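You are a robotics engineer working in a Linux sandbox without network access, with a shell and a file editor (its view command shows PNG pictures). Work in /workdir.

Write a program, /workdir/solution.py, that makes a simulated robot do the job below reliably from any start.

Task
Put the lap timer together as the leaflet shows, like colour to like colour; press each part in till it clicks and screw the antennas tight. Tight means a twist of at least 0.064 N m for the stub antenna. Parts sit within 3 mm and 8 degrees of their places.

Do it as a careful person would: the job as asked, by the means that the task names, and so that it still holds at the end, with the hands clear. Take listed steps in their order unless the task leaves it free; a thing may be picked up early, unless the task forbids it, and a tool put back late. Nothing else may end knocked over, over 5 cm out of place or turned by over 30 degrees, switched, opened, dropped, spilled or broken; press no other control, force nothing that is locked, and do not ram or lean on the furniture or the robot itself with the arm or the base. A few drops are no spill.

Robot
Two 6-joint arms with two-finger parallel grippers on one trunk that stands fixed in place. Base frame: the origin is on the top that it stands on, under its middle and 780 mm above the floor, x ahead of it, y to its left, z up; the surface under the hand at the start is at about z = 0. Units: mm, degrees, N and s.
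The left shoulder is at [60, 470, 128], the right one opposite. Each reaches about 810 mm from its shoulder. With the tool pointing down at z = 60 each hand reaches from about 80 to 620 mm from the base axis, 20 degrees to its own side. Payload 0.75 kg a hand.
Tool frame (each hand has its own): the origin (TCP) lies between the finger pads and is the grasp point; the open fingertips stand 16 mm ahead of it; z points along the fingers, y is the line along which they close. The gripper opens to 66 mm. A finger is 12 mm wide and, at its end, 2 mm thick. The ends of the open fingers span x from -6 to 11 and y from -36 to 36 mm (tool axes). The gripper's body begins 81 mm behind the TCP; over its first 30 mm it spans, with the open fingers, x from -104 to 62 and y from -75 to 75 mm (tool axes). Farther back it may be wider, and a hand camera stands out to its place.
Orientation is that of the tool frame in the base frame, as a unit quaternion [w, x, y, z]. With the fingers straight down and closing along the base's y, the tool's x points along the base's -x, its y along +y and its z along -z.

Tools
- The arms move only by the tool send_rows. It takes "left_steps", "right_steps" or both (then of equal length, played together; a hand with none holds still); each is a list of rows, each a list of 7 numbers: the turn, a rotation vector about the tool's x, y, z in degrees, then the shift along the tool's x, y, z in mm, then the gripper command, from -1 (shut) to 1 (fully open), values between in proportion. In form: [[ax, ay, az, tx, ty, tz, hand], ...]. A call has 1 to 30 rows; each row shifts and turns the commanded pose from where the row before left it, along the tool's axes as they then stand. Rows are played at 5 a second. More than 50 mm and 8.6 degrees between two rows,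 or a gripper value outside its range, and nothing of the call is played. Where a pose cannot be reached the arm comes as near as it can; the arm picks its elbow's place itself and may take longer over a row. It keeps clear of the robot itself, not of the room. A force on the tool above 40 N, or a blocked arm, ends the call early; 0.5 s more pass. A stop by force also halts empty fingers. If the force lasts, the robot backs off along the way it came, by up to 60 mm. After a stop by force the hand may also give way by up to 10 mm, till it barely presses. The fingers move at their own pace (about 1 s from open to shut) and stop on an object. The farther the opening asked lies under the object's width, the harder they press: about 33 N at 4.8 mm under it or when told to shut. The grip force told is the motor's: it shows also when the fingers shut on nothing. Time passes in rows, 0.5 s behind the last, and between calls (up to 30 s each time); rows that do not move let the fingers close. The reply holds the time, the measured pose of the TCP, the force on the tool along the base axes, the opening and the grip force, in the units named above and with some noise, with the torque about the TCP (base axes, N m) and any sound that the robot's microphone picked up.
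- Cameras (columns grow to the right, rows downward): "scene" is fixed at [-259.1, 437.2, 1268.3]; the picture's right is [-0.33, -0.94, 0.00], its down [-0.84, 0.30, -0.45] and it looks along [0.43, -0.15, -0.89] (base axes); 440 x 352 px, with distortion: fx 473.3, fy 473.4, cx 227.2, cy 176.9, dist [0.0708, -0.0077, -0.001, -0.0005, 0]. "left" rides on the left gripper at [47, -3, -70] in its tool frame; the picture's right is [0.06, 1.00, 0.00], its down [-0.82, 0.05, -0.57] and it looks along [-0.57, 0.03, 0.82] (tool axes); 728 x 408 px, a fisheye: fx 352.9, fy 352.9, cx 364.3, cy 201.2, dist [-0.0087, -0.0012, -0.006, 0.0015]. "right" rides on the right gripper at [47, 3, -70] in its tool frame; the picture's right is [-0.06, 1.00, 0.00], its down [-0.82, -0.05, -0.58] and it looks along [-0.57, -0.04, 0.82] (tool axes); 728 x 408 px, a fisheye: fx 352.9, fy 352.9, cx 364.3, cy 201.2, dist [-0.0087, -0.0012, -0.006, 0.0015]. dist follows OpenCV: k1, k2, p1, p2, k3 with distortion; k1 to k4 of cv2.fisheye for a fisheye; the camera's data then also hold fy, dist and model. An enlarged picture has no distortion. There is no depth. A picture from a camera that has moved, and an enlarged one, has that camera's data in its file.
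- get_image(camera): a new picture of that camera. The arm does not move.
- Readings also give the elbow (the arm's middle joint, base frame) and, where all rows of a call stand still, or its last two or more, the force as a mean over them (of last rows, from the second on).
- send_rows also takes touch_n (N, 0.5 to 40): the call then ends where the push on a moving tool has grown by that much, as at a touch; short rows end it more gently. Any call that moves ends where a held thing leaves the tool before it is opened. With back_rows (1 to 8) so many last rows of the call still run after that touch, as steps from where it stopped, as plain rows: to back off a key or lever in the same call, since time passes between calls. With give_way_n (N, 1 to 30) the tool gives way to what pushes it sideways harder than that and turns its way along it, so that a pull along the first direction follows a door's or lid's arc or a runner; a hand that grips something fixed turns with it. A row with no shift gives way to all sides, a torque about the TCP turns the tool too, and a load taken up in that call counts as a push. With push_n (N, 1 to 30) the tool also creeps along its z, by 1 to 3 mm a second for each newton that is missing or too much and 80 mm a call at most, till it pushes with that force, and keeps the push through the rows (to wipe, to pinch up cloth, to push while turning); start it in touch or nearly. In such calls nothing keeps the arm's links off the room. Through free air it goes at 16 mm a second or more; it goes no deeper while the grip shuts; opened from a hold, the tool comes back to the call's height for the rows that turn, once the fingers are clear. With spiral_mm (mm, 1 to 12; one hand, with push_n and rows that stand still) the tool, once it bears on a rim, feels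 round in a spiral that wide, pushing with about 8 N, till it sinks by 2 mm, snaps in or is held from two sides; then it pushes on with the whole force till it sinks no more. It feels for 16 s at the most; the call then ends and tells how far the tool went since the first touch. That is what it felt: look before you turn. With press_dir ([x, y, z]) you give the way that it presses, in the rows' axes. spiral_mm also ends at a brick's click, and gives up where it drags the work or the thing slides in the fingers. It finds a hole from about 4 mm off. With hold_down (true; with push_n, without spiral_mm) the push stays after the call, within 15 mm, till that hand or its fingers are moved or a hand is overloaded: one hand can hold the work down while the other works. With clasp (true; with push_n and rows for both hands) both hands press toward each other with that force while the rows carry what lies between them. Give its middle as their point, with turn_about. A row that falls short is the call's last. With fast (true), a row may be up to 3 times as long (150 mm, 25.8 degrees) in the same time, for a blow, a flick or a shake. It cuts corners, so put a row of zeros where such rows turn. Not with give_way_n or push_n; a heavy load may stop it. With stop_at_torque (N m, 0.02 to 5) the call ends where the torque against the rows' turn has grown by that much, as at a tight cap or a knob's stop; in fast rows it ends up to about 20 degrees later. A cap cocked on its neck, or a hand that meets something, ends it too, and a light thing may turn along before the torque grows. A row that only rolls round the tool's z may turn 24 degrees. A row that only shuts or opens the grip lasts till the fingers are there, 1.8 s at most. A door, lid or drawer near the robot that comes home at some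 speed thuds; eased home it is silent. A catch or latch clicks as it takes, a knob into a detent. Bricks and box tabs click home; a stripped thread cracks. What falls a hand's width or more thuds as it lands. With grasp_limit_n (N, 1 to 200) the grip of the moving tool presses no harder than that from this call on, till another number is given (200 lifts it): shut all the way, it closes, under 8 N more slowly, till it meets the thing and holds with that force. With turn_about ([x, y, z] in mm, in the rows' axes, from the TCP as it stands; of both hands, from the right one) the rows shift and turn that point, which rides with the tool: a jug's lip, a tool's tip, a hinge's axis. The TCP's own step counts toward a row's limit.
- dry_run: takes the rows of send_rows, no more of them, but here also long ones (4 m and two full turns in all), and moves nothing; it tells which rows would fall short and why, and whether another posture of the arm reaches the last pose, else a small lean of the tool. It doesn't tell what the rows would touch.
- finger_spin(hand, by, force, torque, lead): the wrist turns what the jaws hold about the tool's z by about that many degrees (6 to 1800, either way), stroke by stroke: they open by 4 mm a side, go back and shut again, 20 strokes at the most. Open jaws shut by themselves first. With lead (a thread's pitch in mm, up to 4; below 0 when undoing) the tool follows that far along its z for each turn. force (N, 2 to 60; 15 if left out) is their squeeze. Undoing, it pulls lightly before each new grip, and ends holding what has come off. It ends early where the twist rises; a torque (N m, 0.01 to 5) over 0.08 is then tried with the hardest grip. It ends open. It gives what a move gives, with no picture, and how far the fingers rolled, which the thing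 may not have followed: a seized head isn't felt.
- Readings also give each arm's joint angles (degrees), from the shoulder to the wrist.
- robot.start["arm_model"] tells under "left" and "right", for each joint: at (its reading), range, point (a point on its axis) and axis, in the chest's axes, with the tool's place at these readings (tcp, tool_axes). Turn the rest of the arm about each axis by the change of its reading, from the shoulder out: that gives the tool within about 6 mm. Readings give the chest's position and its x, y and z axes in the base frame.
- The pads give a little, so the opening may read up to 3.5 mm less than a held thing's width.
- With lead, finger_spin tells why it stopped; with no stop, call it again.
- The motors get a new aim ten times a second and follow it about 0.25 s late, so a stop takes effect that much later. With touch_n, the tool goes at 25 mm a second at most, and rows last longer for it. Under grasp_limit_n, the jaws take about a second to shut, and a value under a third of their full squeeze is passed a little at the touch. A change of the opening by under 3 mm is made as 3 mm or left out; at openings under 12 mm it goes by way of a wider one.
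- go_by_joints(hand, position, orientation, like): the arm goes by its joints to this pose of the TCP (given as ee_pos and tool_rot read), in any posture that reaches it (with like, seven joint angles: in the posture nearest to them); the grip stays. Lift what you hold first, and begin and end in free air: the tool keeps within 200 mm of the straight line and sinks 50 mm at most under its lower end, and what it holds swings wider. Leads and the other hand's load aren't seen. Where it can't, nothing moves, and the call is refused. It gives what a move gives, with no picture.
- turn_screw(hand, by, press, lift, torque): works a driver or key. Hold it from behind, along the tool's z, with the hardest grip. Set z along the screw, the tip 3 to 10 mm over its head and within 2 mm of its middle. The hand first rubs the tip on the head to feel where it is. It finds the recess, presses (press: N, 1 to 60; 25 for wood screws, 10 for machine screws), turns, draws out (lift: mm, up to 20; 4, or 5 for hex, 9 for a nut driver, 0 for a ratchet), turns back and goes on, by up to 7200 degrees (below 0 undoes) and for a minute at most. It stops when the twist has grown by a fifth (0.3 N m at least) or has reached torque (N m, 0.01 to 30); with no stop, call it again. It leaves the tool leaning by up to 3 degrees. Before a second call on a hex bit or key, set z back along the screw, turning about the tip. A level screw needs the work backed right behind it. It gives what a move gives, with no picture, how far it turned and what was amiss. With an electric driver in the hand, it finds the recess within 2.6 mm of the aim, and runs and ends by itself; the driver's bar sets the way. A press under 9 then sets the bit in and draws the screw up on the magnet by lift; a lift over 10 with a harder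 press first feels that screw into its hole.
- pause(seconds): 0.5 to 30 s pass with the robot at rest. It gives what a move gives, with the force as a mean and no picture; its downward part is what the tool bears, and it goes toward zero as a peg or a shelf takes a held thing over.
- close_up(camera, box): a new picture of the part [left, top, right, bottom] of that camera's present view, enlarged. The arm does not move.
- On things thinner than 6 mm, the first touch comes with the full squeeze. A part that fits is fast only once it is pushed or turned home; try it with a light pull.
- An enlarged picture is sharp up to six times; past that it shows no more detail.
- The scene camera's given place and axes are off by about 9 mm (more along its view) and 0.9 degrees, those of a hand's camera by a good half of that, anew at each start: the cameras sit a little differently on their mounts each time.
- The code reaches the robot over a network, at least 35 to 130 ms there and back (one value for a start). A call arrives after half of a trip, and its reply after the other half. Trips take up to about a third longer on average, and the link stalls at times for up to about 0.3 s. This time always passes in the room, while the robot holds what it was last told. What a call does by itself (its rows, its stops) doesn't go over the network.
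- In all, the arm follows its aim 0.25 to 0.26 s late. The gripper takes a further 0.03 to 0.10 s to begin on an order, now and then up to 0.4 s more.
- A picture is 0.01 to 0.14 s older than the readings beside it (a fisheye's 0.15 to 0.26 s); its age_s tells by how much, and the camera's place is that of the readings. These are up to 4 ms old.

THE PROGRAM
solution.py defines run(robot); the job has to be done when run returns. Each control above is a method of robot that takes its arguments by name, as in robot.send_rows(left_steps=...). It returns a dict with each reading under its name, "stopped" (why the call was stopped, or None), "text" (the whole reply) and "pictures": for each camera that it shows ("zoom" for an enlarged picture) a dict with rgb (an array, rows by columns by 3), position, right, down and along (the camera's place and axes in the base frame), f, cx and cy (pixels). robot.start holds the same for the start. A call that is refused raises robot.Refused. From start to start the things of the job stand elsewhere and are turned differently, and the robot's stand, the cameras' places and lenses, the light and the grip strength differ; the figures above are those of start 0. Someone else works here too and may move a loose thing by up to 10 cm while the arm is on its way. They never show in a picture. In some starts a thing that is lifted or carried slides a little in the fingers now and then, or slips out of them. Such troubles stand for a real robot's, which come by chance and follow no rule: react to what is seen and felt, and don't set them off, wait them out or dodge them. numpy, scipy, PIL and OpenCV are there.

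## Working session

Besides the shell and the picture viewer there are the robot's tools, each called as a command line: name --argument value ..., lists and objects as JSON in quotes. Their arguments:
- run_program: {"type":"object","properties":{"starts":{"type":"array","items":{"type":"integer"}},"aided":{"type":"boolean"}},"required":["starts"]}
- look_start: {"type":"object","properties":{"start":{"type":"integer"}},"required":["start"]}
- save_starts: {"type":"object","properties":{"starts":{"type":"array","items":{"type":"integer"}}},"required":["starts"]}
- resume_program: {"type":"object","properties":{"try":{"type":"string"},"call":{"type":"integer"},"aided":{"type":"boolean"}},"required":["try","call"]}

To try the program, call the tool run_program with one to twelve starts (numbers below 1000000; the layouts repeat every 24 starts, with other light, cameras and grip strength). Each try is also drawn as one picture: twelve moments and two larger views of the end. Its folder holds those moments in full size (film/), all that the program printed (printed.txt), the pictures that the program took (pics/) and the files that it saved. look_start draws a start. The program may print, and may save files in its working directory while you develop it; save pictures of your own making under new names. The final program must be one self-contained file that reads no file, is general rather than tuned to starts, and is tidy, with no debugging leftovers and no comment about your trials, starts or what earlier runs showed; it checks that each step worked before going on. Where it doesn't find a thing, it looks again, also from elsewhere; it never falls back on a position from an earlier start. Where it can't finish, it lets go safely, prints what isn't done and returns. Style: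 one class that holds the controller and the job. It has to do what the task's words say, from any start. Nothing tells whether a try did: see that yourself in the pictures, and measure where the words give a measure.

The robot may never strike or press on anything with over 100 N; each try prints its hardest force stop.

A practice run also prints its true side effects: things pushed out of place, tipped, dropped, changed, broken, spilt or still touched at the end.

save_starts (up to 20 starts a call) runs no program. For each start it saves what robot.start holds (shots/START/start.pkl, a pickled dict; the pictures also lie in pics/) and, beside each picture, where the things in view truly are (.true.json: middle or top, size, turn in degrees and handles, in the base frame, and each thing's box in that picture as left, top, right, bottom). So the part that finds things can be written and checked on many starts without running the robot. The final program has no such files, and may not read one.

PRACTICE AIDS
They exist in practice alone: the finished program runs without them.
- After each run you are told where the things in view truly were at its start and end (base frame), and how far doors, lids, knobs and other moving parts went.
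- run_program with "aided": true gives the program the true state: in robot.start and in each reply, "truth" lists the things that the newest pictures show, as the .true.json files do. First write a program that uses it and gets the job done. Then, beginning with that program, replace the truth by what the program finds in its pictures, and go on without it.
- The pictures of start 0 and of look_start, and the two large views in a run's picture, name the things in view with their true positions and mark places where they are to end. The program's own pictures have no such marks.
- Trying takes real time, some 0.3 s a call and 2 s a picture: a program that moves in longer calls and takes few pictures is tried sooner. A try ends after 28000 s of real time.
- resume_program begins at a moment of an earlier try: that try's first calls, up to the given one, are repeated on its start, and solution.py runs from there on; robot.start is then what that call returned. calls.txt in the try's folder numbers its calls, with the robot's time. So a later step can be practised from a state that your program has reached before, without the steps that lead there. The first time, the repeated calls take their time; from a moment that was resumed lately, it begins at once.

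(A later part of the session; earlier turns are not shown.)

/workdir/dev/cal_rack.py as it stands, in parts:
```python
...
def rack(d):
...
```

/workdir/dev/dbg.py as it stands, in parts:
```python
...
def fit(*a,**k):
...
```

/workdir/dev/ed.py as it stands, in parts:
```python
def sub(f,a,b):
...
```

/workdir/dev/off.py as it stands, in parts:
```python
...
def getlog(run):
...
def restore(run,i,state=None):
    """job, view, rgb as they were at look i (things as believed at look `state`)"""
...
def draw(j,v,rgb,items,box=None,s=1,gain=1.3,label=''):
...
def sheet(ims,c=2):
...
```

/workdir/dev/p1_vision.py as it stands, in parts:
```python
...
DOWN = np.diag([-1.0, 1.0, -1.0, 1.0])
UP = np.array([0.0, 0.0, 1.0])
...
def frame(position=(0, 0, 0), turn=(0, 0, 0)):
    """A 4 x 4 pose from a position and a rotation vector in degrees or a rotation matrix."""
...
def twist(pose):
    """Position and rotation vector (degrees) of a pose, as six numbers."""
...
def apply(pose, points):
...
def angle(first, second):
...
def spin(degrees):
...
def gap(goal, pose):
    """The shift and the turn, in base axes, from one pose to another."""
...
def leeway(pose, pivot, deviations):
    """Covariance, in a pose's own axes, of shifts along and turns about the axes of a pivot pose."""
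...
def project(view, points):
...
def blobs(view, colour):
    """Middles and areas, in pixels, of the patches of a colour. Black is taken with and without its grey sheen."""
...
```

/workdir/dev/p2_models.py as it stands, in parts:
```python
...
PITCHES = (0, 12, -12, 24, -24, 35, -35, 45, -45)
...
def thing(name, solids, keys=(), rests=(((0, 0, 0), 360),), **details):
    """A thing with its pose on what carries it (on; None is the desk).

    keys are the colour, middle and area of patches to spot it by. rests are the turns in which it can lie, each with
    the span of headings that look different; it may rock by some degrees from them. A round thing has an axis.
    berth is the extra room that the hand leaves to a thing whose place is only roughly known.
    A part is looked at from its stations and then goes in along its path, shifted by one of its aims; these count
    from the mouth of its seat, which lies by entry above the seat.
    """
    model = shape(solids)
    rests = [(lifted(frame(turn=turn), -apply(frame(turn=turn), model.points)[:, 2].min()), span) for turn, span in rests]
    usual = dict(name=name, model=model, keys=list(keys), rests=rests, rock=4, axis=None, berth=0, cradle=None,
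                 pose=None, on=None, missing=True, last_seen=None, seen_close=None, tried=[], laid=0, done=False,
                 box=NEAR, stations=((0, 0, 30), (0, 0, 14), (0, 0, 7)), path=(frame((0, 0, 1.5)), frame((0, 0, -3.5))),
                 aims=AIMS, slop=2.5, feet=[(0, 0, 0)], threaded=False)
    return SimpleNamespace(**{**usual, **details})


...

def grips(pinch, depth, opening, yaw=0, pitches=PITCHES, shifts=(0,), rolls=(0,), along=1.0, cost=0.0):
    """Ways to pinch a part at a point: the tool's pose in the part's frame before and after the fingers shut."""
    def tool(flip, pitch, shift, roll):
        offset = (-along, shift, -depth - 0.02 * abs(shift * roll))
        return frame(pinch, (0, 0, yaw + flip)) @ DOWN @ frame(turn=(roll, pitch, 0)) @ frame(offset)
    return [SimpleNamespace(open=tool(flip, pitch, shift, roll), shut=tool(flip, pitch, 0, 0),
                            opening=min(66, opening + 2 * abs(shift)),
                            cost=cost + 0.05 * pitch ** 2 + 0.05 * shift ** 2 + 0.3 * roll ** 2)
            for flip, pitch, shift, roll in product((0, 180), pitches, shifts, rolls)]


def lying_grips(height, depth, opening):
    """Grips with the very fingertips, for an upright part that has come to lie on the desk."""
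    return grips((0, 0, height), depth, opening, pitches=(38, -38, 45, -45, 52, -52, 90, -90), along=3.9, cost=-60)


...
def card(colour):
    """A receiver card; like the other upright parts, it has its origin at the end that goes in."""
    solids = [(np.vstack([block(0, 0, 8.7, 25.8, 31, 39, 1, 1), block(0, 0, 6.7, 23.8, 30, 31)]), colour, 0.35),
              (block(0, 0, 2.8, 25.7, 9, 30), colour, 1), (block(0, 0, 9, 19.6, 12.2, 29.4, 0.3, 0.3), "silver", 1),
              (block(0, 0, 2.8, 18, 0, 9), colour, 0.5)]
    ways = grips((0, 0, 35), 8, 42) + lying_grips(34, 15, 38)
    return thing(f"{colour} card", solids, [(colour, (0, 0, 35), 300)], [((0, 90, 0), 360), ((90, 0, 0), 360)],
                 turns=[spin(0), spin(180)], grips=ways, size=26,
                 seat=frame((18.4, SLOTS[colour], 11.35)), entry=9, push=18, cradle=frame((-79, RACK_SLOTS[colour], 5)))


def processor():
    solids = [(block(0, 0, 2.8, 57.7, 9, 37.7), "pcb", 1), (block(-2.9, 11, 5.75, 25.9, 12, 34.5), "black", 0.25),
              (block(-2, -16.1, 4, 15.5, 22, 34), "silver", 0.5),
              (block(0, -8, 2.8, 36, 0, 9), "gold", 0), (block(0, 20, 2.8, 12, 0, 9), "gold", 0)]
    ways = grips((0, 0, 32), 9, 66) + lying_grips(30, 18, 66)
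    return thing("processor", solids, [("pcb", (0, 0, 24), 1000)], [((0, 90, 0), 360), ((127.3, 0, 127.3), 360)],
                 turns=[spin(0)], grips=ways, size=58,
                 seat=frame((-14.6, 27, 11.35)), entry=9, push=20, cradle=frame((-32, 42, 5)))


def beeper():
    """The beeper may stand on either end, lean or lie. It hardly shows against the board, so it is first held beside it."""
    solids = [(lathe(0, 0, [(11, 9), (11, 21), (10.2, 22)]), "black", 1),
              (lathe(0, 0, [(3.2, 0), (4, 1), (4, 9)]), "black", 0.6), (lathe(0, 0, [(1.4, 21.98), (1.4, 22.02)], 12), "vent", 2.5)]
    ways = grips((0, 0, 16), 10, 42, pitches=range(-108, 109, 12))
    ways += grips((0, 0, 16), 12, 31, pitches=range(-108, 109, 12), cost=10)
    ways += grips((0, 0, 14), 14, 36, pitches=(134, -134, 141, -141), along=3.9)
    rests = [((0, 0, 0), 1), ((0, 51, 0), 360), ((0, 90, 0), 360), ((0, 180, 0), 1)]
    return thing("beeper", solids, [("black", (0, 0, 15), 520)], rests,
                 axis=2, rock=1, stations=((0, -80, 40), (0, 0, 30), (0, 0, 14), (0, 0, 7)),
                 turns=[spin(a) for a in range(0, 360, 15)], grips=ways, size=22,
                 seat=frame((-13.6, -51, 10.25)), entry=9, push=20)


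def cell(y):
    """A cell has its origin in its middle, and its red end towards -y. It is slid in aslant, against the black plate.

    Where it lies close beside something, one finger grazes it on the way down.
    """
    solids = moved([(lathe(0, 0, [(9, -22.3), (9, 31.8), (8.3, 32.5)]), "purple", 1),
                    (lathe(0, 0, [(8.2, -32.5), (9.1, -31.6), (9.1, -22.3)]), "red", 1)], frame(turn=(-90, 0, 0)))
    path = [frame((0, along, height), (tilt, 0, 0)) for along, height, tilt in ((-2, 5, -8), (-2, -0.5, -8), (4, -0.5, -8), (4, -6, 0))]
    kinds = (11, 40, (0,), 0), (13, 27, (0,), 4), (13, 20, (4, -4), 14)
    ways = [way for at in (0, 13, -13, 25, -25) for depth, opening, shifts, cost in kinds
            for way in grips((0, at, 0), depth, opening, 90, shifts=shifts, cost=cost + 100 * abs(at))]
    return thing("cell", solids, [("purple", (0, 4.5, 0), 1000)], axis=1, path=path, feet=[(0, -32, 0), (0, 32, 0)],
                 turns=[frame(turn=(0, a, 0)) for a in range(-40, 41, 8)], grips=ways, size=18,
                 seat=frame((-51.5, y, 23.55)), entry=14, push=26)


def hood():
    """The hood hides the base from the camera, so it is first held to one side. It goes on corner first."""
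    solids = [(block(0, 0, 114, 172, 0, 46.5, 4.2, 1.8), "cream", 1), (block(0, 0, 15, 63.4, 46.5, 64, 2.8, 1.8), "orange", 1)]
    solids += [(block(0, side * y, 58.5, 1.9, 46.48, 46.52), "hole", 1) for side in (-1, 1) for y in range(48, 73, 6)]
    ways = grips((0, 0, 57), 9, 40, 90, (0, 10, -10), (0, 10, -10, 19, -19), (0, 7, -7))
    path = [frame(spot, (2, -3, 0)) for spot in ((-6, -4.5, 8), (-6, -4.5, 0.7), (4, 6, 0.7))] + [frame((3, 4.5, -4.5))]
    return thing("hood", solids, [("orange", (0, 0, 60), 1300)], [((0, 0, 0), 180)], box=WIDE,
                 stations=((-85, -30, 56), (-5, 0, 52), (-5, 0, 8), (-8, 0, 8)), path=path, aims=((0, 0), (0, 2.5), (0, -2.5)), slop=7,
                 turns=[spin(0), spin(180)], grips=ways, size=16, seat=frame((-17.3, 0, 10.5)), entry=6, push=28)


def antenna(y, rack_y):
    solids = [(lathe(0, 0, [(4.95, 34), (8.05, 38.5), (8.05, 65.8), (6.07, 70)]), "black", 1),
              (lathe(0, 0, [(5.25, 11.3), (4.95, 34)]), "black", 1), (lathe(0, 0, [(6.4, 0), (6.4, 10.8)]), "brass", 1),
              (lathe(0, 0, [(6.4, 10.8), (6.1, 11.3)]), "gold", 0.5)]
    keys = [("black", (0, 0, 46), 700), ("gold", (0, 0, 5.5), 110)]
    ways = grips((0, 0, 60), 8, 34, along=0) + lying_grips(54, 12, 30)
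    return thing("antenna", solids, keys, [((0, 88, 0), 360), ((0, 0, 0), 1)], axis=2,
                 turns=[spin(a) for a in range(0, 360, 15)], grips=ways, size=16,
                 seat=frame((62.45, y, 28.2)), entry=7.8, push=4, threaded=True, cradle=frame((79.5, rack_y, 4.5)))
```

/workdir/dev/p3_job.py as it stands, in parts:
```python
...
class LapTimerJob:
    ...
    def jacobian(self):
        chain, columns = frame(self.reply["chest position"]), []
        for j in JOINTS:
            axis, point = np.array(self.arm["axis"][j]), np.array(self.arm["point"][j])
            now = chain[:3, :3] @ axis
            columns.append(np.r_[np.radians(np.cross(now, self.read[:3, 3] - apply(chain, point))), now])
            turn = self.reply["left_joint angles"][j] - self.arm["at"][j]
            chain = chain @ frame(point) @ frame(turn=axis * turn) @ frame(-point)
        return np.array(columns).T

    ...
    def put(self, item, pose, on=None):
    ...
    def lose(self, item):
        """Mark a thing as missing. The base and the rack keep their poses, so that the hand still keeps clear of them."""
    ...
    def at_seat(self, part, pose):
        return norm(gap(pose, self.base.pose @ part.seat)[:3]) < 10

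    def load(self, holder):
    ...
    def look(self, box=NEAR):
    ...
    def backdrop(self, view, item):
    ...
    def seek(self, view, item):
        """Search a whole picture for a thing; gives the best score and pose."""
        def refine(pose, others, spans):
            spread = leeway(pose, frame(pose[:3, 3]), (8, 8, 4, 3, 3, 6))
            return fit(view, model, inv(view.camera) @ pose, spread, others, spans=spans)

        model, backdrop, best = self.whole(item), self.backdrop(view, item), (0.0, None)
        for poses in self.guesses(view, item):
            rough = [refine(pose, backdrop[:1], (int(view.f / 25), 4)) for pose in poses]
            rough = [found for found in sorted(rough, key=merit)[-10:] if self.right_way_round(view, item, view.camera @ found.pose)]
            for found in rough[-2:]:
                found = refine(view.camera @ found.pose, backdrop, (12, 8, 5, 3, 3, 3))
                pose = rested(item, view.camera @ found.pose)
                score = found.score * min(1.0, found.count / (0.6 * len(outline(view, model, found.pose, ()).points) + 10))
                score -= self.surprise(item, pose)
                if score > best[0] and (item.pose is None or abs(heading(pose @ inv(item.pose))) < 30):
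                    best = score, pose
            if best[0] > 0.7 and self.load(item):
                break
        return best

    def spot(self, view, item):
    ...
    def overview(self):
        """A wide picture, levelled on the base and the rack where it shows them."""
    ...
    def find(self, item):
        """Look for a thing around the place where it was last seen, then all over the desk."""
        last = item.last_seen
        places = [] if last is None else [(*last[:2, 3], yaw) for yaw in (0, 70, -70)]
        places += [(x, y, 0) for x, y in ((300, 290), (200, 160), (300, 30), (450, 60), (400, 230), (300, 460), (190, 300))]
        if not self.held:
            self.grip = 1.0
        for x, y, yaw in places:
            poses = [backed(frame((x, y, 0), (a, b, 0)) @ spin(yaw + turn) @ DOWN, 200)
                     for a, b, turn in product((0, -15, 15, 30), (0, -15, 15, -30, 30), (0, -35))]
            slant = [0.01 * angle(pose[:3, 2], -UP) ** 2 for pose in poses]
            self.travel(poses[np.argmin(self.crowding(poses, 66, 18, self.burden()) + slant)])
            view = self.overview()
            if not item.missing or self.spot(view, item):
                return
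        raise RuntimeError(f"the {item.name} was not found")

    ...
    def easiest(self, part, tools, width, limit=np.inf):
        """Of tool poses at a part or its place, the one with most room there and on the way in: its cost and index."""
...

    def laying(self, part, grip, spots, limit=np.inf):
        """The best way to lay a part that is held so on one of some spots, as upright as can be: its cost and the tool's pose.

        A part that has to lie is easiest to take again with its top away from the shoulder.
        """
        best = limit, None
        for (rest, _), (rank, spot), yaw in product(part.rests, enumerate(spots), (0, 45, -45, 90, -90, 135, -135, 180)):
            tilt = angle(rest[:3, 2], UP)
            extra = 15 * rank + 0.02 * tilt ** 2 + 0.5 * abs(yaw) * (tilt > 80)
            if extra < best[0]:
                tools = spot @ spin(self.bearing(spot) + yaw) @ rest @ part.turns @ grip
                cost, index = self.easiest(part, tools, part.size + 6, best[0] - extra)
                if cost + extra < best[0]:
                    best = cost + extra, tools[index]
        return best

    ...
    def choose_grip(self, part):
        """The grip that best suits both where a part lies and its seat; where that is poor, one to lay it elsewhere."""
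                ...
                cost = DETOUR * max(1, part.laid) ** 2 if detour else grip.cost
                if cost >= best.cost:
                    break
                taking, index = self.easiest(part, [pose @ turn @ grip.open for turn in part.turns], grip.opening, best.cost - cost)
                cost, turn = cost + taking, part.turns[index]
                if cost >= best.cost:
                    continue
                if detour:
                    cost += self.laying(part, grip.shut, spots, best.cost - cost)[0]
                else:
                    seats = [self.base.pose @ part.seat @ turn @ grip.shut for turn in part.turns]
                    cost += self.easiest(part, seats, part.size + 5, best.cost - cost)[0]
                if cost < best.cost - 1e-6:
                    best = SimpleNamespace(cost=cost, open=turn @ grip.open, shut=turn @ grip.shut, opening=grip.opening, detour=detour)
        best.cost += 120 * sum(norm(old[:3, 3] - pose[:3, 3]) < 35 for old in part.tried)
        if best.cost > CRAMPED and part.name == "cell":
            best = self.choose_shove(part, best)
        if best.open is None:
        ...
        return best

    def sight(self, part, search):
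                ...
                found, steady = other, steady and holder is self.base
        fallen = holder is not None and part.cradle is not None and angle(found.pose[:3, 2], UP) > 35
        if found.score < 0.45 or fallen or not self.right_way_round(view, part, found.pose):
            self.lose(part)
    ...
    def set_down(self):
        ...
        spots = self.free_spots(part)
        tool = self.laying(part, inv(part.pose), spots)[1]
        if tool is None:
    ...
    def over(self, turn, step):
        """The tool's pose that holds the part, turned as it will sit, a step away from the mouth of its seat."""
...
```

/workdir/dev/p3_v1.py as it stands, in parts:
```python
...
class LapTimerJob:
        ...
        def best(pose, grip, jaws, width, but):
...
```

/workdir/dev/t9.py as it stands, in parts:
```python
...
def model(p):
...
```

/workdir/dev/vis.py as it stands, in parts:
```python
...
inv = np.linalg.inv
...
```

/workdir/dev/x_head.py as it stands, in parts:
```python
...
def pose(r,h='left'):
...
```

```bash
cd /workdir/runs && ../dev/brief.sh 059_start146 | cut -c1-260 | head -9; awk '/===== green/{c++} /===== blue/{exit} c>=1' 059_start146/dbg.txt | tr -s ' ' | cut -c1-170 | sed -n 12,75p
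```

```text
red card #10 p5: P [ 0.5 -0.1 2.1] -> [ 2.3 -0.3 -0.2] h -0.2(0.91) P [-0.3 0.5 1.8] -> [ 0.1 0.2 -1.6] h -1.6(0.87) snap seat 0.97 199 [18.4 57. 11.9 -0.1 1.8 -0.3] off 0.5
yellow card #47 p15: P [0. 0.2 1.6] -> [-0.1 -0.1 -2.9] h -2.9(0.86) snap seat 1.00 238 [18.3 19. 11.9 -0.1 2.3 0.2] off 0.6
green card #79 p23: [! call 93 ['stopped in row 5: the held thing left the tool']] TROUBLE the green card slipped out of the fingers [UBLE the green card slipped out of the fingers]
green card #95 p26: TROUBLE the hand did not get to the green card
green card #105 p30: P [-0.2 0.2 1.6] -> [-0.2 -0.6 0. ] h 0.0(0.85) P [-0.6 -0.1 1.7] -> [-0.1 -0.5 -2.1] h -2.1(0.88) snap seat 0.99 228 [ 18.5 -19. 11.7 -2.3 -0.2 -179.7] off 0.4
blue card #143 p39: P [0. 0.6 1.4] -> [-0.1 -0.1 -1.5] h -1.5(0.85) P [-0.1 0.2 2. ] -> [-0.1 -0.1 -1.1] h -1.1(0.85) P [-1.1 0.2 1.4] -> [-0.1 -0. -1.7] h -1.7(0.88) snap seat 1.00 229 [ 18.4 -57. 11.9 0.5 1. 0.4] off 0.5
processor #186 p52 : P [0.5 0.1 1.6] -> [-0.9 0.1 -1.8] h -1.8(0.74) snap seat 0.88 394 [-14.8 27.1 12.7 0.4 1.9 0.1] off 1.3
beeper #222 p61 : P [-0.3 0.6 1.2] -> [-0.1 -0.2 -3.6] h -3.6(0.99) snap seat 1.00 47 [-13.5 -51. 10.7 0.3 1.3 30. ] off 0.4
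 ! call 93 ['stopped in row 5: the held thing left the tool']
TROUBLE the green card slipped out of the fingers
===== green card #95 p26
 travelled 2s #96 t 144.1 tool [314.7 270.3 199.2 -0.1 1. -34.4] F [0.99, -0.63, -3.04] T [-0.03, 0.02, 0.03] w 66.0 elb 454.1
 p26 base 0.82 587 [295.8 289.1 1.2] lean [-1.3 0.8] rise -0.5 
 p26 rack 0.71 423 [266.8 74.6 -5. ] lean [-1.4 0.8] rise -0.4 
 p26 seek green card 0.55 [316.5 271. 15.6 0.4 -0.1 0.7] 1s
 grip cost 26 tool [317.4 270.8 58.6 0.4 -0.1 0.7] open 42 0.1s
 travelled 3s #98 t 148.0 tool [320.3 268.6 125. -0.4 -1.1 0.4] F [0.6, -0.39, 3.09] T [0.12, 0.18, 0.0] w 42.0 elb 444.0
 p27 base 0.86 423 [294.9 288.6 0.8] lean [-1.5 1.1] rise -0.1 
 p27 sight 0.61/202 [ 20.1 -18.5 15.7 0.3 -0.1 -1.3]
 p28 base 0.86 392 [295.2 288.6 0.6] lean [-1.3 1.1] rise 0.3 
 p28 sight 0.41/287 0.97/296 [ 18.7 -19. 19.5 -0.8 2.8 -2.6]
 BEARS [-2.6, 2.7, 17.7] #103
 p29 base 0.89 396 [295.4 288.5 0.6] lean [-1.3 1. ] rise 0.5 
 p29 sight 0.97/379 [ 18.4 -19.1 20.3 -1. 2.9 -3. ]
 reached [ 0.4 -0.4 3.5]
TROUBLE the hand did not get to the green card
===== green card #105 p30
 grip cost 29 tool [315.2 270.3 63.2 4.5 1.5 177.5] open 42 0.1s
 travelled 5s #107 t 163.0 tool [320.9 268.4 128. 3.6 2.8 177.8] F [2.17, -1.56, 2.31] T [0.18, 0.12, 0.01] w 42.0 elb 441.9
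 p30 base 0.75 409 [296. 288.7 1. ] lean [-1.2 0.9] rise 0.3 
 p30 sight 0.63/198 [ 18.3 -19. 20.3 -0.9 3.1 -3.3]
 p31 base 0.67 363 [296.3 288.6 0.9] lean [-1.2 1. ] rise 0.6 
 p31 sight 0.68/277 [ 19. -18.8 20.7 -0.9 2.6 -3.3]
 p32 base 0.65 301 [296.3 288.4 0.7] lean [-1.1 0.9] rise 0.9 
 p32 sight 0.57/377 [ 18.9 -18.8 20.8 -1.1 2.8 -3. ]
 reached [ 0.3 -0.7 0.2]
 grip #118 t 174.5 tool [318.8 273.6 63.8 3.5 1.1 177.9] F [-0.34, -0.83, 1.65] T [-0.17, -0.2, -0.03] w 25.5 elb 426.0
 travelled 10s #122 t 184.1 tool [312.8 267.3 94.9 -0.3 0.5 0.7] F [0.8, -0.29, 3.19] T [0.08, 0.19, 0.01] w 25.2 elb 436.0
 p33 base 0.94 386 [295. 288.3 0.7] lean [-1.5 1.1] rise 0.3 
 held 0.69 0.86/13 [ 1.1 0.6 -43.7 -1.7 -0.4 179.7] miss [-0.3 -1.9 30.7] h 30.7
 p34 base 0.94 360 [295.3 288.3 0.6] lean [-1.5 1.1] rise 0.6 
 held 0.82 0.82/5 [ 1.4 1.1 -43.8 -2.7 -1.4 179.3] miss [ 0.9 1. 13.6] h 13.6
 p35 base 0.93 380 [295.5 289.1 0.6] lean [-1.4 1. ] rise 1.1 
 held 0.87 0.87/5 [ 1.3 1.1 -43.8 -2.6 -1.4 179.5] miss [0.4 0.7 5.7] h 5.7
 peck from [-0.2 0.2 1.6] #131
 p36 base 0.95 344 [295.5 288.5 0.4] lean [-1.4 0.9] rise 2.6 
 held 0.85 0.85/5 [ 1.4 0.9 -43.8 -2.7 -1.3 179.5] miss [-0.2 -0.6 0. ] h 0.0
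 peck from [-0.6 -0.1 1.7] #135
 p37 base 0.96 335 [295.6 288.7 0.6] lean [-1.3 0.9] rise 0.7 
 held 0.88 0.88/5 [ 1.9 0.6 -44. -3.9 -1.1 179.8] miss [-0.1 -0.5 -2.1] h -2.1
 before #137 t 200.9 tool [313.6 269.3 62.3 -0.7 1.9 0.6] F [0.3, -0.5, 8.4] T [0.16, 0.22, -0.01] w 25.0 elb 425.0
 ! call 138 ['heard: snap', "stopped in row 13: touch"]
 pushed #139 t 206.0 tool [314.8 270.1 56.1 -1.3 1.2 0.9] F [0.24, 0.24, 0.73] T [-0.02, -0.05, 0.02] w 24.8 elb 425.1
 p38 base 0.84 396 [295.1 288.6 0.8] lean [-1.6 1. ] rise 0.1 
 seat 0.99 228 [ 18.5 -19. 11.7 -2.3 -0.2 -179.7] off 0.4
```

```bash
cd /workdir/runs && for r in 059_start144 059_start145; do awk '/===== hood/{c++} /===== antenna/{exit} c>=1' $r/dbg.txt | tr -s ' ' | cut -c1-170 | grep -v "sight\|seek\|reached\|rack"; echo; done
```

```text
===== hood #312 p82
 grip cost 41 tool [317.2 564.2 62.6 8.5 -0.3 -1.5] open 66 0.5s
 travelled 7s #314 t 432.4 tool [315.6 547.8 145.2 7. -0.7 -2.2] F [-4.98, -1.05, -1.72] T [-0.07, 0.12, 0.04] w 65.5 elb 465.0
 p82 base 0.52 385 [285. 297.1 -0.1] lean [-0.4 -1.4] rise 0.0 multi 0.52 
 grip cost 45 tool [309.6 563.5 66.3 7.4 0.9 -1.5] open 66 0.5s
 travelled 3s #317 t 435.8 tool [312.3 552.9 151.3 7.4 0.6 -1.1] F [-5.09, -1.49, -2.66] T [-0.01, -0.2, 0.01] w 65.5 elb 465.0
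 grip #326 t 446.1 tool [307.8 564.6 71. 7.8 0.1 -0.9] F [2.28, 0.91, 1.76] T [-0.04, 0.02, -0.02] w 16.4 elb 473.0
 travelled 9s #330 t 455.1 tool [187. 272.9 141.3 -0.1 0.5 -92.9] F [0.32, -0.69, 1.36] T [0.23, 0.05, -0.02] w 15.2 elb 511.0
 p87 base 0.70 204 [289. 300.2 -2.6] lean [-0.5 -0.8] rise 1.6 
 held 0.57 0.67/13 SLID[ 0.2 -0.5 2.9 1. -1.8 -0.2] [ 1.6 -1.5 -69.3 -2.4 -0.8 90.2] miss [-85.1 -33.2 56. ] h 56.0
 p88 base 1.00 0 [289. 300.2 -2.6] lean [-0.5 -0.8] rise 1.6 
 held 0.67 0.67/13 [ 1.9 -1.9 -69.4 -3. -0.8 90.2] miss [-5.7 1.3 51.7] h 51.7
 p89 base 0.77 51 [288.5 300.7 -2.3] lean [-0.5 -0.6] rise 1.2 
 held 0.66 0.67/13 [ 1.8 -1.8 -69.4 -2.9 -0.8 90.2] miss [-3.9 -0.4 7.9] h 7.9
 p90 base 0.78 56 [288.1 300.7 -2.1] lean [-0.4 -0.6] rise 1.3 
 held 0.67 0.67/13 [ 1.8 -1.7 -69.4 -2.9 -0.8 90.2] miss [-6.5 -0.1 8.2] h 8.2
 peck from [-6.6 -4.9 7.6] #345
 p91 base 1.00 59 [288.1 300.7 -2.1] lean [-0.4 -0.6] rise 1.3 multi 0.51 
 held 0.62 0.71/13 [ -1.1 0.6 -69.6 0.6 -0.3 89.3] miss [-0.5 -5.9 3.2] h 3.2
 peck from [-6.2 -2. 7.2] #355
 p92 base 0.68 54 [288.2 299.7 -2.2] lean [-0.3 -0.5] rise 1.3 
 held 0.66 0.70/13 [ 0.3 -0.6 -69.2 -1.1 -0.6 90.1] miss [ 1.1 3.9 -1.8] h -1.8
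 p93 base 0.69 60 [288.3 299.5 -2.2] lean [-0.3 -0.5] rise 1.3 
 held 0.66 0.70/13 [ 0.4 -0.6 -69.2 -1.1 -0.6 90.1] miss [ 1.1 4. -1.9] h -1.9
 peck from [-6.1 -7.1 8.1] #367
 p94 base 1.00 64 [288.3 299.5 -2.2] lean [-0.3 -0.5] rise 1.3 multi 0.38 
 held 0.47 0.72/13 SLID[-0.2 0.5 1.7 -3.3 6.6 0.7] [ -5.1 2.5 -70.7 5.4 1.8 89.5] miss [ 0.5 -5.2 1.5] h 1.5
TROUBLE the hood did not go into its place
===== hood #372 p95
 travelled 6s #375 t 533.1 tool [185.8 273.4 143.4 -6. -1.2 -91.5] F [0.22, -0.62, 1.79] T [0.2, 0.08, -0.01] w 15.2 elb 517.0
 p95 base 0.72 232 [290.2 295.9 -0.7] lean [-0.4 -0.7] rise 1.7 
 held 0.72 0.72/13 [ -5. 1.6 -70.7 4.9 2.2 89.8] miss [-88.9 -24.3 56.2] h 56.2
 p96 base 1.00 0 [290.2 295.9 -0.7] lean [-0.3 -0.5] rise 1.3 
 held 0.73 0.73/13 [ -5. 1.4 -70.7 4.7 2.3 89.8] miss [-6.1 -0. 51.1] h 51.1
 p97 base 0.72 65 [289.3 296.1 -0.7] lean [-0.3 -0.5] rise 1.4 
 held 0.70 0.75/13 [ -5.2 0.4 -69.7 4.2 2.7 89.9] miss [-4.6 0.5 7.9] h 7.9
 p98 base 0.67 65 [288.8 296.5 -0.7] lean [-0.3 -0.6] rise 1.5 
 held 0.69 0.74/13 [ -5.2 0.4 -69.7 4.2 2.7 89.9] miss [-7.2 0.5 7.8] h 7.8
 peck from [-6.9 -3.3 6.8] #390
 p99 base 0.62 62 [288.8 296. -0.9] lean [-0.3 -0.6] rise 1.5 
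 held 0.72 0.76/13 [ -7.2 0.5 -69.5 5.6 4.1 89.6] miss [ 0.7 -2.5 -1.4] h -1.4
 p100 base 0.70 60 [288.7 295.8 -0.9] lean [-0.3 -0.6] rise 1.5 
 held 0.72 0.76/13 [ -7.4 0.6 -69.5 5.9 4.2 89.6] miss [ 0.8 -2.5 -1.3] h -1.3
 peck from [-5.2 -1.4 9. ] #402
 p101 base 0.64 52 [288. 295.6 -0.8] lean [-0.2 -0.6] rise 1.7 
 held 0.71 0.75/13 [ -5.8 0.1 -69.6 4.4 3.2 90.1] miss [ 1.4 3.7 -2.9] h -2.9
 before #406 t 584.1 tool [273.3 301.3 83.4 -5.8 -4.1 -90.4] F [-9.7, 4.1, 5.0] T [0.1, -0.14, 0.05] w 15.2 elb 466.0
 ! call 407 ["stopped in row 8: touch"]
 pushed #408 t 589.4 tool [273. 301.4 82.9 -5.9 -4.4 -90.4] F [-1.98, 1.77, 5.42] T [-0.07, -0.14, 0.03] w 15.2 elb 467.0
 p102 base 0.70 58 [287.8 295.5 -0.7] lean [-0.2 -0.6] rise 1.7 
 held 0.70 0.75/13 [ -6. 0.2 -69.4 4.5 3.2 90.1] miss [ 1.4 3.7 -3.2] h -3.2
TROUBLE the hood sticks in the mouth of its seat
===== hood #410 p103
 travelled 7s #413 t 597.5 tool [185.9 266.8 142. -4.6 -3.1 -91. ] F [0.67, -0.42, 1.72] T [0.2, 0.08, 0.01] w 15.2 elb 517.3
 p103 base 0.57 220 [290. 294.7 0.1] lean [-0.5 -0.6] rise 1.7 multi 0.57 
 held 0.71 0.75/13 [ -5.9 0.4 -69.3 4.6 3.1 90.1] miss [-87.6 -27.6 55.9] h 55.9
 p104 base 1.00 0 [290. 294.7 0.1] lean [-0.2 -0.6] rise 1.7 
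 held 0.74 0.75/13 [ -6. 0.3 -68.9 4.5 3.4 90.1] miss [-5.2 -1.2 52.9] h 52.9
 p105 base 0.66 54 [289.5 294.9 0.3] lean [-0.2 -0.6] rise 1.8 
 held 0.74 0.76/13 [ -7.2 -0.1 -69. 5.1 4.5 90.2] miss [-4.7 2.4 8. ] h 8.0
 p106 base 0.61 61 [289. 294.9 0.2] lean [-0.2 -0.6] rise 1.8 
 held 0.74 0.76/13 [ -7.2 -0.1 -68.9 5.1 4.5 90.2] miss [-7. -0.7 8.6] h 8.6
 peck from [-6.1 -5.3 7.9] #428
 p107 base 0.65 62 [288.6 293.9 0.1] lean [-0.1 -0.5] rise 1.9 
 held 0.70 0.76/13 [ -9.1 0.2 -68.8 6.8 5.8 90.3] miss [ 0.7 -2. -0.8] h -0.8
 p108 base 0.66 59 [288.6 293.6 0. ] lean [-0. -0.5] rise 2.0 
 held 0.70 0.76/13 [ -9.1 0.3 -68.8 6.9 5.7 90.3] miss [ 0.7 -1.8 -0.7] h -0.7
 peck from [-7. -1.4 7.8] #440
 p109 base 0.70 60 [288.7 293.4 0. ] lean [-0. -0.5] rise 2.0 
 held 0.58 0.76/13 SLID[-0.4 0.3 -0.7 0.3 4.5 -0.4] [-10.3 0.3 -68. 7.9 6.9 90.3] miss [0.8 2.2 0.1] h 0.1
 peck from [-6.7 -6.6 7.8] #448
 p110 base 0.60 60 [287.8 292. 0.9] lean [ 0.1 -0.4] rise 2.0 multi 0.48 
 held 0.73 0.76/13 [-11.5 1. -68. 9.1 7.2 89.6] miss [-0.3 -4.9 2.8] h 2.8
TROUBLE the hood did not go into its place
===== hood #453 p111
 travelled 5s #456 t 671.8 tool [186.5 260. 140.1 -9.6 -7. -88.5] F [0.17, -0.12, 2.24] T [0.2, 0.06, -0.05] w 15.2 elb 523.0
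 p111 base 0.67 159 [288.6 290.5 2.2] lean [-0.4 -0.6] rise 1.8 
 held 0.73 0.75/13 [-11.4 0.7 -68.1 8.8 7.3 89.6] miss [-87.2 -27.9 54.7] h 54.7
 p112 base 1.00 0 [288.6 290.5 2.2] lean [ 0.1 -0.4] rise 2.0 
 held 0.74 0.75/13 [-11.6 0.9 -68. 9.3 7.4 89.6] miss [-5.4 0.6 53.1] h 53.1
 p113 base 0.73 61 [288.3 290.8 1.5] lean [ 0. -0.5] rise 2.1 multi 0.56 
 held 0.73 0.75/13 [-12.8 0.1 -67.9 9.7 8.8 89.7] miss [-5.4 0.3 7.1] h 7.1
 p114 base 0.66 64 [288.2 290.8 1.5] lean [ 0. -0.5] rise 2.1 
 held 0.73 0.75/13 [-12.8 0.1 -67.9 9.7 8.8 89.7] miss [-8.3 0.5 8.6] h 8.6
 peck from [-6.1 -3.3 7.9] #471
 p115 base 0.60 59 [287.9 290.4 1.5] lean [ 0.1 -0.5] rise 2.2 
 held 0.71 0.74/13 [-13.3 0. -67.6 9.9 9.2 89.2] miss [-0. -4.8 2.4] h 2.4
 peck from [-5.8 -1.9 8.6] #481
 p116 base 0.74 59 [287.3 289.4 1.6] lean [ 0.3 -0.4] rise 2.3 
 held 0.73 0.75/13 [-12.2 0.2 -67.7 9.2 8.2 90. ] miss [ 0.8 3.8 -2.9] h -2.9
 before #485 t 718.8 tool [271.3 295.3 82.4 -10. -9.2 -87.4] F [-9.1, 3.2, 9.7] T [0.22, -0.25, 0.09] w 15.2 elb 472.0
 ! call 486 ['heard: snap', 'stopped in row 18: the force on the tool passed its limit at 45 N (the readings are from after the stop)']
 pushed #487 t 726.1 tool [270.3 293.9 75.8 -10.2 -11. -87.3] F [-1.88, 0.16, -3.67] T [-0.28, -0.27, 0.14] w 15.2 elb 472.0
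 p117 base 0.92 357 [287.7 288.4 2.5] lean [-0.1 -0.9] rise 1.7 
 seat 0.96 876 [-17.4 0. 10.6 0. 0.1 0. ] off 0.1

===== hood #300 p82
 grip cost 5 tool [253. 512. 64.7 -0.7 0.1 -96.3] open 40 0.0s
 travelled 4s #302 t 437.5 tool [252.2 508.9 151.4 -0.4 -1.5 -95.7] F [-3.47, -0.57, -2.88] T [-0.05, -0.19, 0.0] w 39.9 elb 450.0
 p82 base 0.64 346 [275.1 293.7 -4.8] lean [ 0.2 -2.9] rise -0.3 
 grip cost 4 tool [249.9 509.2 66.4 1. 0. -96.3] open 40 0.0s
 travelled 2s #305 t 439.9 tool [249.2 509.2 154.5 2.1 -0.4 -96.4] F [4.83, 1.01, 1.16] T [0.0, -0.15, -0.03] w 39.9 elb 451.1
 grip #313 t 448.8 tool [248.7 503.9 65.6 1.1 0. -96.1] F [0.99, -0.26, 4.84] T [0.06, 0.24, 0.0] w 15.3 elb 461.0
 travelled 13s #318 t 458.2 tool [184.7 276.4 137.5 -0.1 1. -94.9] F [-0.01, 0.05, 1.24] T [0.24, 0.1, -0.02] w 15.3 elb 507.0
 p87 base 0.70 202 [291.3 299.3 -4.3] lean [ 0.1 -2.2] rise -1.0 
 held 0.88 0.88/5 [ -0.2 -0.3 -65.4 0.3 -0.4 -89.9] miss [-88.2 -30.2 54.6] h 54.6
 p88 base 1.00 0 [291.3 299.3 -4.3] lean [ 0.1 -2.2] rise -1.0 
 held 0.88 0.88/5 [ -0.2 -0.3 -65.4 0.3 -0.3 -89.9] miss [-4.8 -0.7 52. ] h 52.0
 p89 base 1.00 44 [291.3 299.3 -4.3] lean [ 0. -2.1] rise -0.0 multi 0.39 
 held 0.88 0.88/5 [ -0.2 -0.3 -65.4 0.3 -0.4 -89.9] miss [-4.6 -0.7 9.8] h 9.8
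 p90 base 1.00 52 [291.3 299.3 -4.3] lean [ 0. -2.1] rise -0.0 multi 0.48 
 held 0.88 0.88/5 [ -0.2 -0.3 -65.4 0.3 -0.4 -89.9] miss [-7.2 -0.1 8.3] h 8.3
 peck from [-8.4 -4.4 8. ] #333
 p91 base 0.63 52 [289.1 302.2 -4.3] lean [ 0.1 -2.2] rise 0.1 multi 0.54 
 held 0.75 0.86/5 SLID[ 0.2 0.2 6. -0.2 2.7 -0.4] [ -3.1 0.1 -71.3 -1.7 1.9 -89.5] miss [ 1.6 -2.8 -2.5] h -2.5
 before #337 t 486.4 tool [272.3 298.1 85.3 0. -0.7 -94.9] F [-15.3, 4.6, 28.6] T [0.17, 0.05, 0.08] w 15.3 elb 459.2
 ! call 338 ['stopped in row 5: the force on the tool passed its limit at 40 N (the readings are from after the stop)']
 pushed #339 t 490.3 tool [272.1 298. 84.3 0. -0.7 -94.9] F [-0.97, 1.0, -1.75] T [-0.14, -0.17, -0.01] w 15.3 elb 459.2
 p92 base 0.63 54 [289.1 302.4 -4.3] lean [ 0. -2.2] rise 0.1 
 held 0.87 0.87/5 [ -3.4 -0.2 -70.1 -2.2 2. -89.6] miss [ 1.2 -2.8 -2.3] h -2.3
TROUBLE the hood sticks in the mouth of its seat
===== hood #341 p93
 travelled 6s #344 t 497.5 tool [185. 278.9 140.6 -1.8 -2.1 -94.6] F [-0.3, -0.37, 1.49] T [0.23, 0.1, -0.04] w 15.3 elb 518.0
 p93 base 0.64 211 [291.6 299.1 -4.4] lean [ 0.1 -2.2] rise -1.1 
 held 0.88 0.88/5 [ -3.3 -0.6 -70. -2.4 1.7 -89.6] miss [-87.8 -28. 53.9] h 53.9
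 p94 base 1.00 0 [291.6 299.1 -4.4] lean [ 0. -2.2] rise 0.1 
 held 0.89 0.89/5 [ -3.3 -0.6 -69.7 -2.4 1.8 -89.6] miss [-5.1 -0.1 54. ] h 54.0
 p95 base 0.61 49 [289.3 300.8 -3.6] lean [ 0.1 -2.2] rise 0.2 multi 0.26 
 held 0.90 0.90/5 [ -3.3 -0.6 -69.7 -2.4 1.8 -89.6] miss [-1.8 -2. 9.1] h 9.1
 p96 base 0.59 57 [289.3 300.7 -3.6] lean [ 0.1 -2.2] rise 0.1 multi 0.59 
 held 0.89 0.89/5 [ -3.3 -0.5 -69.7 -2.4 1.8 -89.6] miss [-8.1 -0.3 8.5] h 8.5
 peck from [-6.1 -4.5 8.6] #356
 p97 base 0.59 46 [289.2 300.8 -3.6] lean [ 0.1 -2.2] rise 0.1 multi 0.59 
 held 0.89 0.89/5 [ -4.1 -1.2 -69.7 -3.4 1.9 -89.7] miss [ 2.5 -0.6 0.9] h 0.9
 peck from [-5.9 -2.4 9.2] #366
 p98 base 0.63 66 [288.7 300.6 -3.8] lean [ 0. -2.2] rise 0.0 
 held 0.89 0.89/5 [ -3.8 -0.8 -69.7 -2.9 2. -89.9] miss [ 0.3 1.5 -3.8] h -3.8
 before #370 t 538.3 tool [271.7 304.2 82.4 -2.7 -3.7 -94.5] F [-6.3, -1.6, 2.4] T [0.19, 0.0, -0.04] w 15.3 elb 465.0
 ! call 371 ['heard: snap', "stopped in row 12: touch"]
 pushed #372 t 543.5 tool [271.1 303.5 80.4 -2.8 -4.7 -94.5] F [-1.06, 1.51, 1.15] T [-0.07, -0.02, -0.01] w 15.4 elb 466.0
 p99 base 0.89 362 [288.4 301.9 -4.5] lean [ 0.2 -2.2] rise -0.3 
 seat 0.93 888 [ -17.3 -0. 10.5 0. -0.1 -180. ] off 0.0
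```

```bash
cd /workdir/dev && cp p3_job.py old/p3_059.py && cp p2_models.py old/p2_059.py && cp p1_vision.py old/p1_059.py && cat > t61.py <<'E'
from off import *
ims=[]
for i in (25,26,27,28,29,30):
    j,v,rgb=restore('057_start133',i); j2,_,_=restore('057_start133',i+1)
    j.lean,j.rise=j2.lean,j2.rise; j.base.pose=j2.base.pose; j.rack.pose=j2.rack.pose; v.camera=j.tool@j.mount
    c=project(v,apply(inv(v.camera),(315,285,20))).astype(int)
    print(i,v.f,v.size,c,[(m.round(),a) for m,a in blobs(v,'green') if a>30])
    x,y=np.clip(c-90,0,v.size-180)
    ims.append(draw(j,v,rgb,[],box=(x,y,180,180),s=2,label='p%d'%i))
sheet(ims,3)
E
python3 t61.py
```

```text
25 253.5 [728 728] [372 238] [(array([362., 249.]), np.int32(711)), (array([188., 279.]), np.int32(160)), (array([480., 595.]), np.int32(32)), (array([504., 641.]), np.int32(81))]
26 253.5 [728 728] [367 251] [(array([239.,   8.]), np.int32(117)), (array([354., 244.]), np.int32(669))]
27 253.5 [728 728] [367 227] [(array([365., 242.]), np.int32(650)), (array([261., 347.]), np.int32(77))]
28 253.5 [728 728] [364 259] [(array([354., 268.]), np.int32(662)), (array([193., 298.]), np.int32(77)), (array([494., 637.]), np.int32(71))]
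29 253.5 [728 728] [522 277] [(array([511., 287.]), np.int32(782)), (array([356., 313.]), np.int32(170))]
30 253.5 [728 728] [707  39] [(array([680.,  64.]), np.int32(2299)), (array([441., 108.]), np.int32(488))]
```

View /workdir/v/a.png

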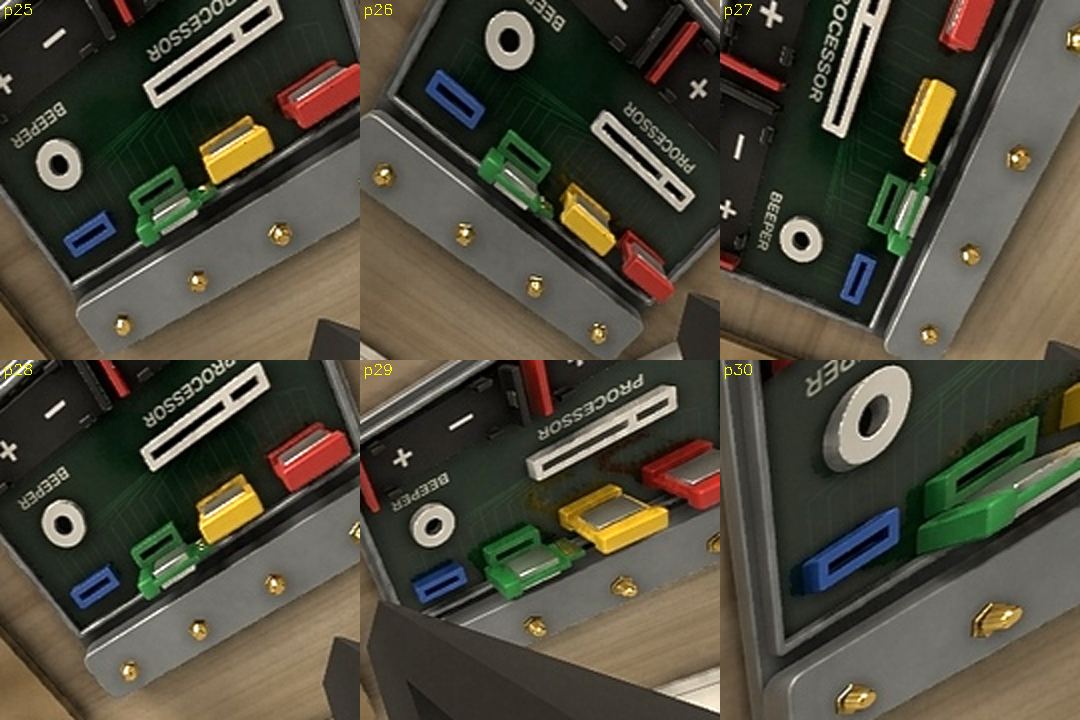

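```bash
cd /workdir/dev && cat ed.py && cat > e9.py <<'E'
from ed import *
M,J='p2_models.py','p3_job.py'
sub(M,'''def grips(pinch, depth, opening, yaw=0, pitches=PITCHES, shifts=(0,), rolls=(0,), along=1.0, cost=0.0):
    """Ways to pinch a part at a point: the tool's pose in the part's frame before and after the fingers shut."""''',
'''def grips(pinch, size, depth, opening, yaw=0, pitches=PITCHES, shifts=(0,), rolls=(0,), along=1.0, cost=0.0):
    """Ways to pinch a part where it has a size: the tool's pose in the part's frame before and after the fingers shut."""''')
sub(M,'''                            opening=min(66, opening + 2 * abs(shift)),''','''                            size=size, opening=min(66, opening + 2 * abs(shift)),''')
sub(M,'''def lying_grips(height, depth, opening):
    """Grips with the very fingertips, for an upright part that has come to lie on the desk."""
    return grips((0, 0, height), depth, opening, pitches=(38, -38, 45, -45, 52, -52, 90, -90), along=3.9, cost=-60)
''','''def lying_grips(height, size, depth, opening, yaw=0):
    """Grips with the very fingertips, for an upright part that has fallen over."""
    pitches = [side * pitch for pitch in (38, 45, 52, 75, 90, 105) for side in (-1, 1)]
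    return grips((0, 0, height), size, depth, opening, yaw, pitches, along=3.9)
''')
sub(M,'''    ways = grips((0, 0, 35), 8, 42) + lying_grips(34, 15, 38)
    return thing(f"{colour} card", solids, [(colour, (0, 0, 35), 300)], [((0, 90, 0), 360), ((90, 0, 0), 360)],
                 turns=[spin(0), spin(180)], grips=ways, size=26,''','''    ways = grips((0, 0, 35), 26, 8, 42) + lying_grips(34, 26, 15, 36) + lying_grips(31, 9, 15, 20, 90)
    return thing(f"{colour} card", solids, [(colour, (0, 0, 35), 400)], [((0, 90, 0), 360), ((90, 0, 0), 360)],
                 rock=10, turns=[spin(0), spin(180)], grips=ways,''')
sub(M,'''    ways = grips((0, 0, 32), 9, 66) + lying_grips(30, 18, 66)''','''    ways = grips((0, 0, 32), 58, 9, 66) + lying_grips(30, 58, 18, 66) + lying_grips(30, 58, 15, 66)''')
sub(M,'''                 turns=[spin(0)], grips=ways, size=58,''','''                 rock=10, turns=[spin(0)], grips=ways,''')
sub(M,'''    ways = grips((0, 0, 16), 10, 42, pitches=range(-108, 109, 12))
    ways += grips((0, 0, 16), 12, 31, pitches=range(-108, 109, 12), cost=10)
    ways += grips((0, 0, 14), 14, 36, pitches=(134, -134, 141, -141), along=3.9)''','''    ways = grips((0, 0, 16), 22, 10, 42, pitches=range(-108, 109, 12))
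    ways += grips((0, 0, 16), 22, 12, 31, pitches=range(-108, 109, 12), cost=10)
    ways += grips((0, 0, 14), 22, 14, 36, pitches=(134, -134, 141, -141), along=3.9)''')
sub(M,'grips=ways, size=22,','grips=ways,')
sub(M,'grips((0, at, 0), depth, opening,','grips((0, at, 0), 18, depth, opening,')
sub(M,'grips=ways, size=18,','grips=ways,')
sub(M,'grips((0, 0, 57), 9, 40,','grips((0, 0, 57), 16, 9, 40,')
sub(M,'turns=[spin(0), spin(180)], grips=ways, size=16,','turns=[spin(0), spin(180)], grips=ways,')
sub(M,'ways = grips((0, 0, 60), 8, 34, along=0) + lying_grips(54, 12, 30)','ways = grips((0, 0, 60), 16, 8, 34, along=0) + lying_grips(54, 16, 12, 30)')
sub(M,'for a in range(0, 360, 15)], grips=ways, size=16,','for a in range(0, 360, 15)], grips=ways,')
sub(M,'''    return SimpleNamespace(**{**usual, **details})''','''    return SimpleNamespace(**{**usual, **details}, size=details["grips"][0].size if "grips" in details else 0)''')

sub(J,'''        return norm(gap(pose, self.base.pose @ part.seat)[:3]) < 10
''','''        return norm(gap(pose, self.base.pose @ part.seat)[:3]) < 10 and not fallen(part, pose)
''')
sub(M,'''def grips(pinch''','''def fallen(part, pose):
    """Whether a part that stands in the rack at first has fallen over."""
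    return part.cradle is not None and angle(pose[:3, 2], UP) > 35


def grips(pinch''')
sub(J,'''        fallen = holder is not None and part.cradle is not None and angle(found.pose[:3, 2], UP) > 35
        if found.score < 0.45 or fallen or not''','''        if found.score < 0.45 or holder and fallen(part, found.pose) or not''')
sub(J,'''    def laying(self, part, grip, spots, limit=np.inf):''','''    def laying(self, part, grip, width, spots, limit=np.inf):''')
sub(J,'self.easiest(part, tools, part.size + 6, best[0] - extra)','self.easiest(part, tools, width, best[0] - extra)')
sub(J,'self.laying(part, grip.shut, spots, best.cost - cost)','self.laying(part, grip.shut, grip.size + 6, spots, best.cost - cost)')
sub(J,'self.laying(part, inv(part.pose), spots)','self.laying(part, inv(part.pose), part.size + 6, spots)')
sub(J,'''self.easiest(part, seats, part.size + 5, best.cost - cost)''','''self.easiest(part, seats, grip.size + 5, best.cost - cost)''')
sub(J,'''opening=grip.opening, detour=detour)
''','''opening=grip.opening, detour=detour)
                    part.size = grip.size
''')
sub(J,'''            view = self.overview()
            if not item.missing or self.spot(view, item):
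                return''','''            view = self.overview()
            if not item.missing or item.cradle is not None and self.spot(self.look(), item) or self.spot(view, item):
                return''')
sub(J,'''        def refine(pose, others, spans):
            spread = leeway(pose, frame(pose[:3, 3]), (8, 8, 4, 3, 3, 6))
            return fit(view, model, inv(view.camera) @ pose, spread, others, spans=spans)
''','''        def refine(pose, others, spans, rough=False):
            loose = fallen(item, pose)
            rock = 12 if loose and not rough else 3
            spread = leeway(pose, frame(apply(pose, item.model.points.mean(0)) if loose else pose[:3, 3]), (8, 8, 4, rock, rock, 6))
            return fit(view, model, inv(view.camera) @ pose, spread, others, int(view.f / 12) * (loose and rough), spans)
''')
sub(J,'''refine(pose, backdrop[:1], (int(view.f / 25), 4))''','''refine(pose, backdrop[:1], (int(view.f / (80 if fallen(item, pose) else 25)), 4), True)''')
E
python3 e9.py && cat > t62.py <<'E'
from off import *
ims=[]
for i in range(25,52):
    j,v,rgb=restore('057_start133',i); j2,_,_=restore('057_start133',i+1)
    j.lean,j.rise=j2.lean,j2.rise; j.base.pose=j2.base.pose; j.rack.pose=j2.rack.pose; v.camera=j.tool@j.mount
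    p=j.parts[2]; j.put(p,frame((310,272,60))); j.lose(p); t=time.time()
    s,q=j.seek(v,p); print(i,'%.2f'%s,None if q is None else twist(q),'%.1f'%(time.time()-t))
j.put(p,frame([324.8,295.2,25.6],[90.1,-1.5,-1.6])); j.reply['left_joint angles']=getlog('057_start133')[30]['q']; t=time.time()
g=j.choose_grip(p); print(g.cost,g.detour,p.size,twist(p.pose@g.open@DOWN),time.time()-t)
E
python3 t62.py
```

```text
def sub(f,a,b):
    s=open(f).read(); assert s.count(a)==1,(a,s.count(a)); open(f,'w').write(s.replace(a,b))
def method(name,text,f='p3_job.py'):
    """replace a whole method (or function when text is not indented)"""
    import re
    s=open(f).read(); ind='    ' if text.startswith('    ') or not text else ''
    m=re.search(r'^'+ind+r'def '+name+r'\(.*?(?=\n\n+'+ind+r'[^ \n]|\n\n\n|\Z)',s,re.S|re.M); assert m,name
    open(f,'w').write(s[:m.start()]+text.rstrip('\n')+s[m.end():] if text else s[:m.start()]+s[m.end()+2:])
25 0.77 [323.  297.3  25.7  89.3  -0.7   1.6] 1.8
26 0.75 [321.2 295.7  33.2  91.   -2.8   5. ] 1.0
27 0.79 [323.  298.6  31.8  86.5  -1.4   0.5] 1.6
28 0.75 [321.  257.5  32.6  -6.9 124.  124.1] 1.1
29 0.58 [317.7 295.6  28.2  94.9   4.3  11.2] 1.7
30 0.76 [324.2 296.8  26.   92.8  -0.4  -0.1] 2.5
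31 0.79 [322.6 297.7  25.5  88.3  -0.3   0.5] 1.9
32 0.78 [322.2 296.7  25.4  89.1  -0.9   1.8] 0.9
33 0.78 [ 322.5  257.8   33.7   -0.3 -127.9 -122.4] 0.9
34 0.81 [322.3 297.8  26.1  89.2   0.2  -0.9] 1.9
35 0.85 [321.6 297.3  26.2  90.7   0.1  -0.2] 0.9
36 0.74 [324.1 300.6  33.1  88.   -3.5  -5.4] 1.1
37 0.76 [322.1 297.6  25.3  87.7  -0.3  -0.3] 1.8
38 0.82 [321.7 297.2  26.   90.   -0.4   0. ] 1.0
39 0.74 [ 321.4  258.4   32.9   -3.2 -127.8 -124.9] 0.9
40 0.74 [321.8 296.1  26.1  88.9   0.    1.3] 1.7
41 0.59 [318.4 294.2  27.9  94.5   4.   11.7] 1.9
42 0.42 [ 319.3  213.1   31.7   -2.6 -123.7 -128.9] 2.8
43 0.78 [322.6 297.7  25.1  87.4  -1.1   0.6] 1.9
44 0.81 [322.1 296.6  25.5  89.3  -1.3   1.2] 1.0
45 0.78 [322.6 298.1  31.2  83.7  -0.1  -2.4] 0.9
46 0.79 [322.4 297.8  25.7  88.   -0.6  -0.6] 1.8
47 0.82 [320.6 297.5  33.   90.6  -1.5   1.7] 1.1
48 0.77 [ 321.9  257.5   34.9   -2.2 -130.7 -119. ] 0.9
49 0.84 [322.2 297.8  25.9  88.7  -0.2  -0.7] 2.0
50 0.81 [320.5 297.1  31.8  88.5  -1.6   2. ] 0.9Traceback (most recent call last):
  File "/workdir/dev/t62.py", line 4, in <module>
    j,v,rgb=restore('057_start133',i); j2,_,_=restore('057_start133',i+1)
                                              ~~~~~~~^^^^^^^^^^^^^^^^^^^^
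  File "/workdir/dev/off.py", line 26, in restore
    log=getlog(run); l=log[i]; j=LapTimerJob(Fake(0,[]))
                       ~~~^^^
IndexError: list index out of range
```

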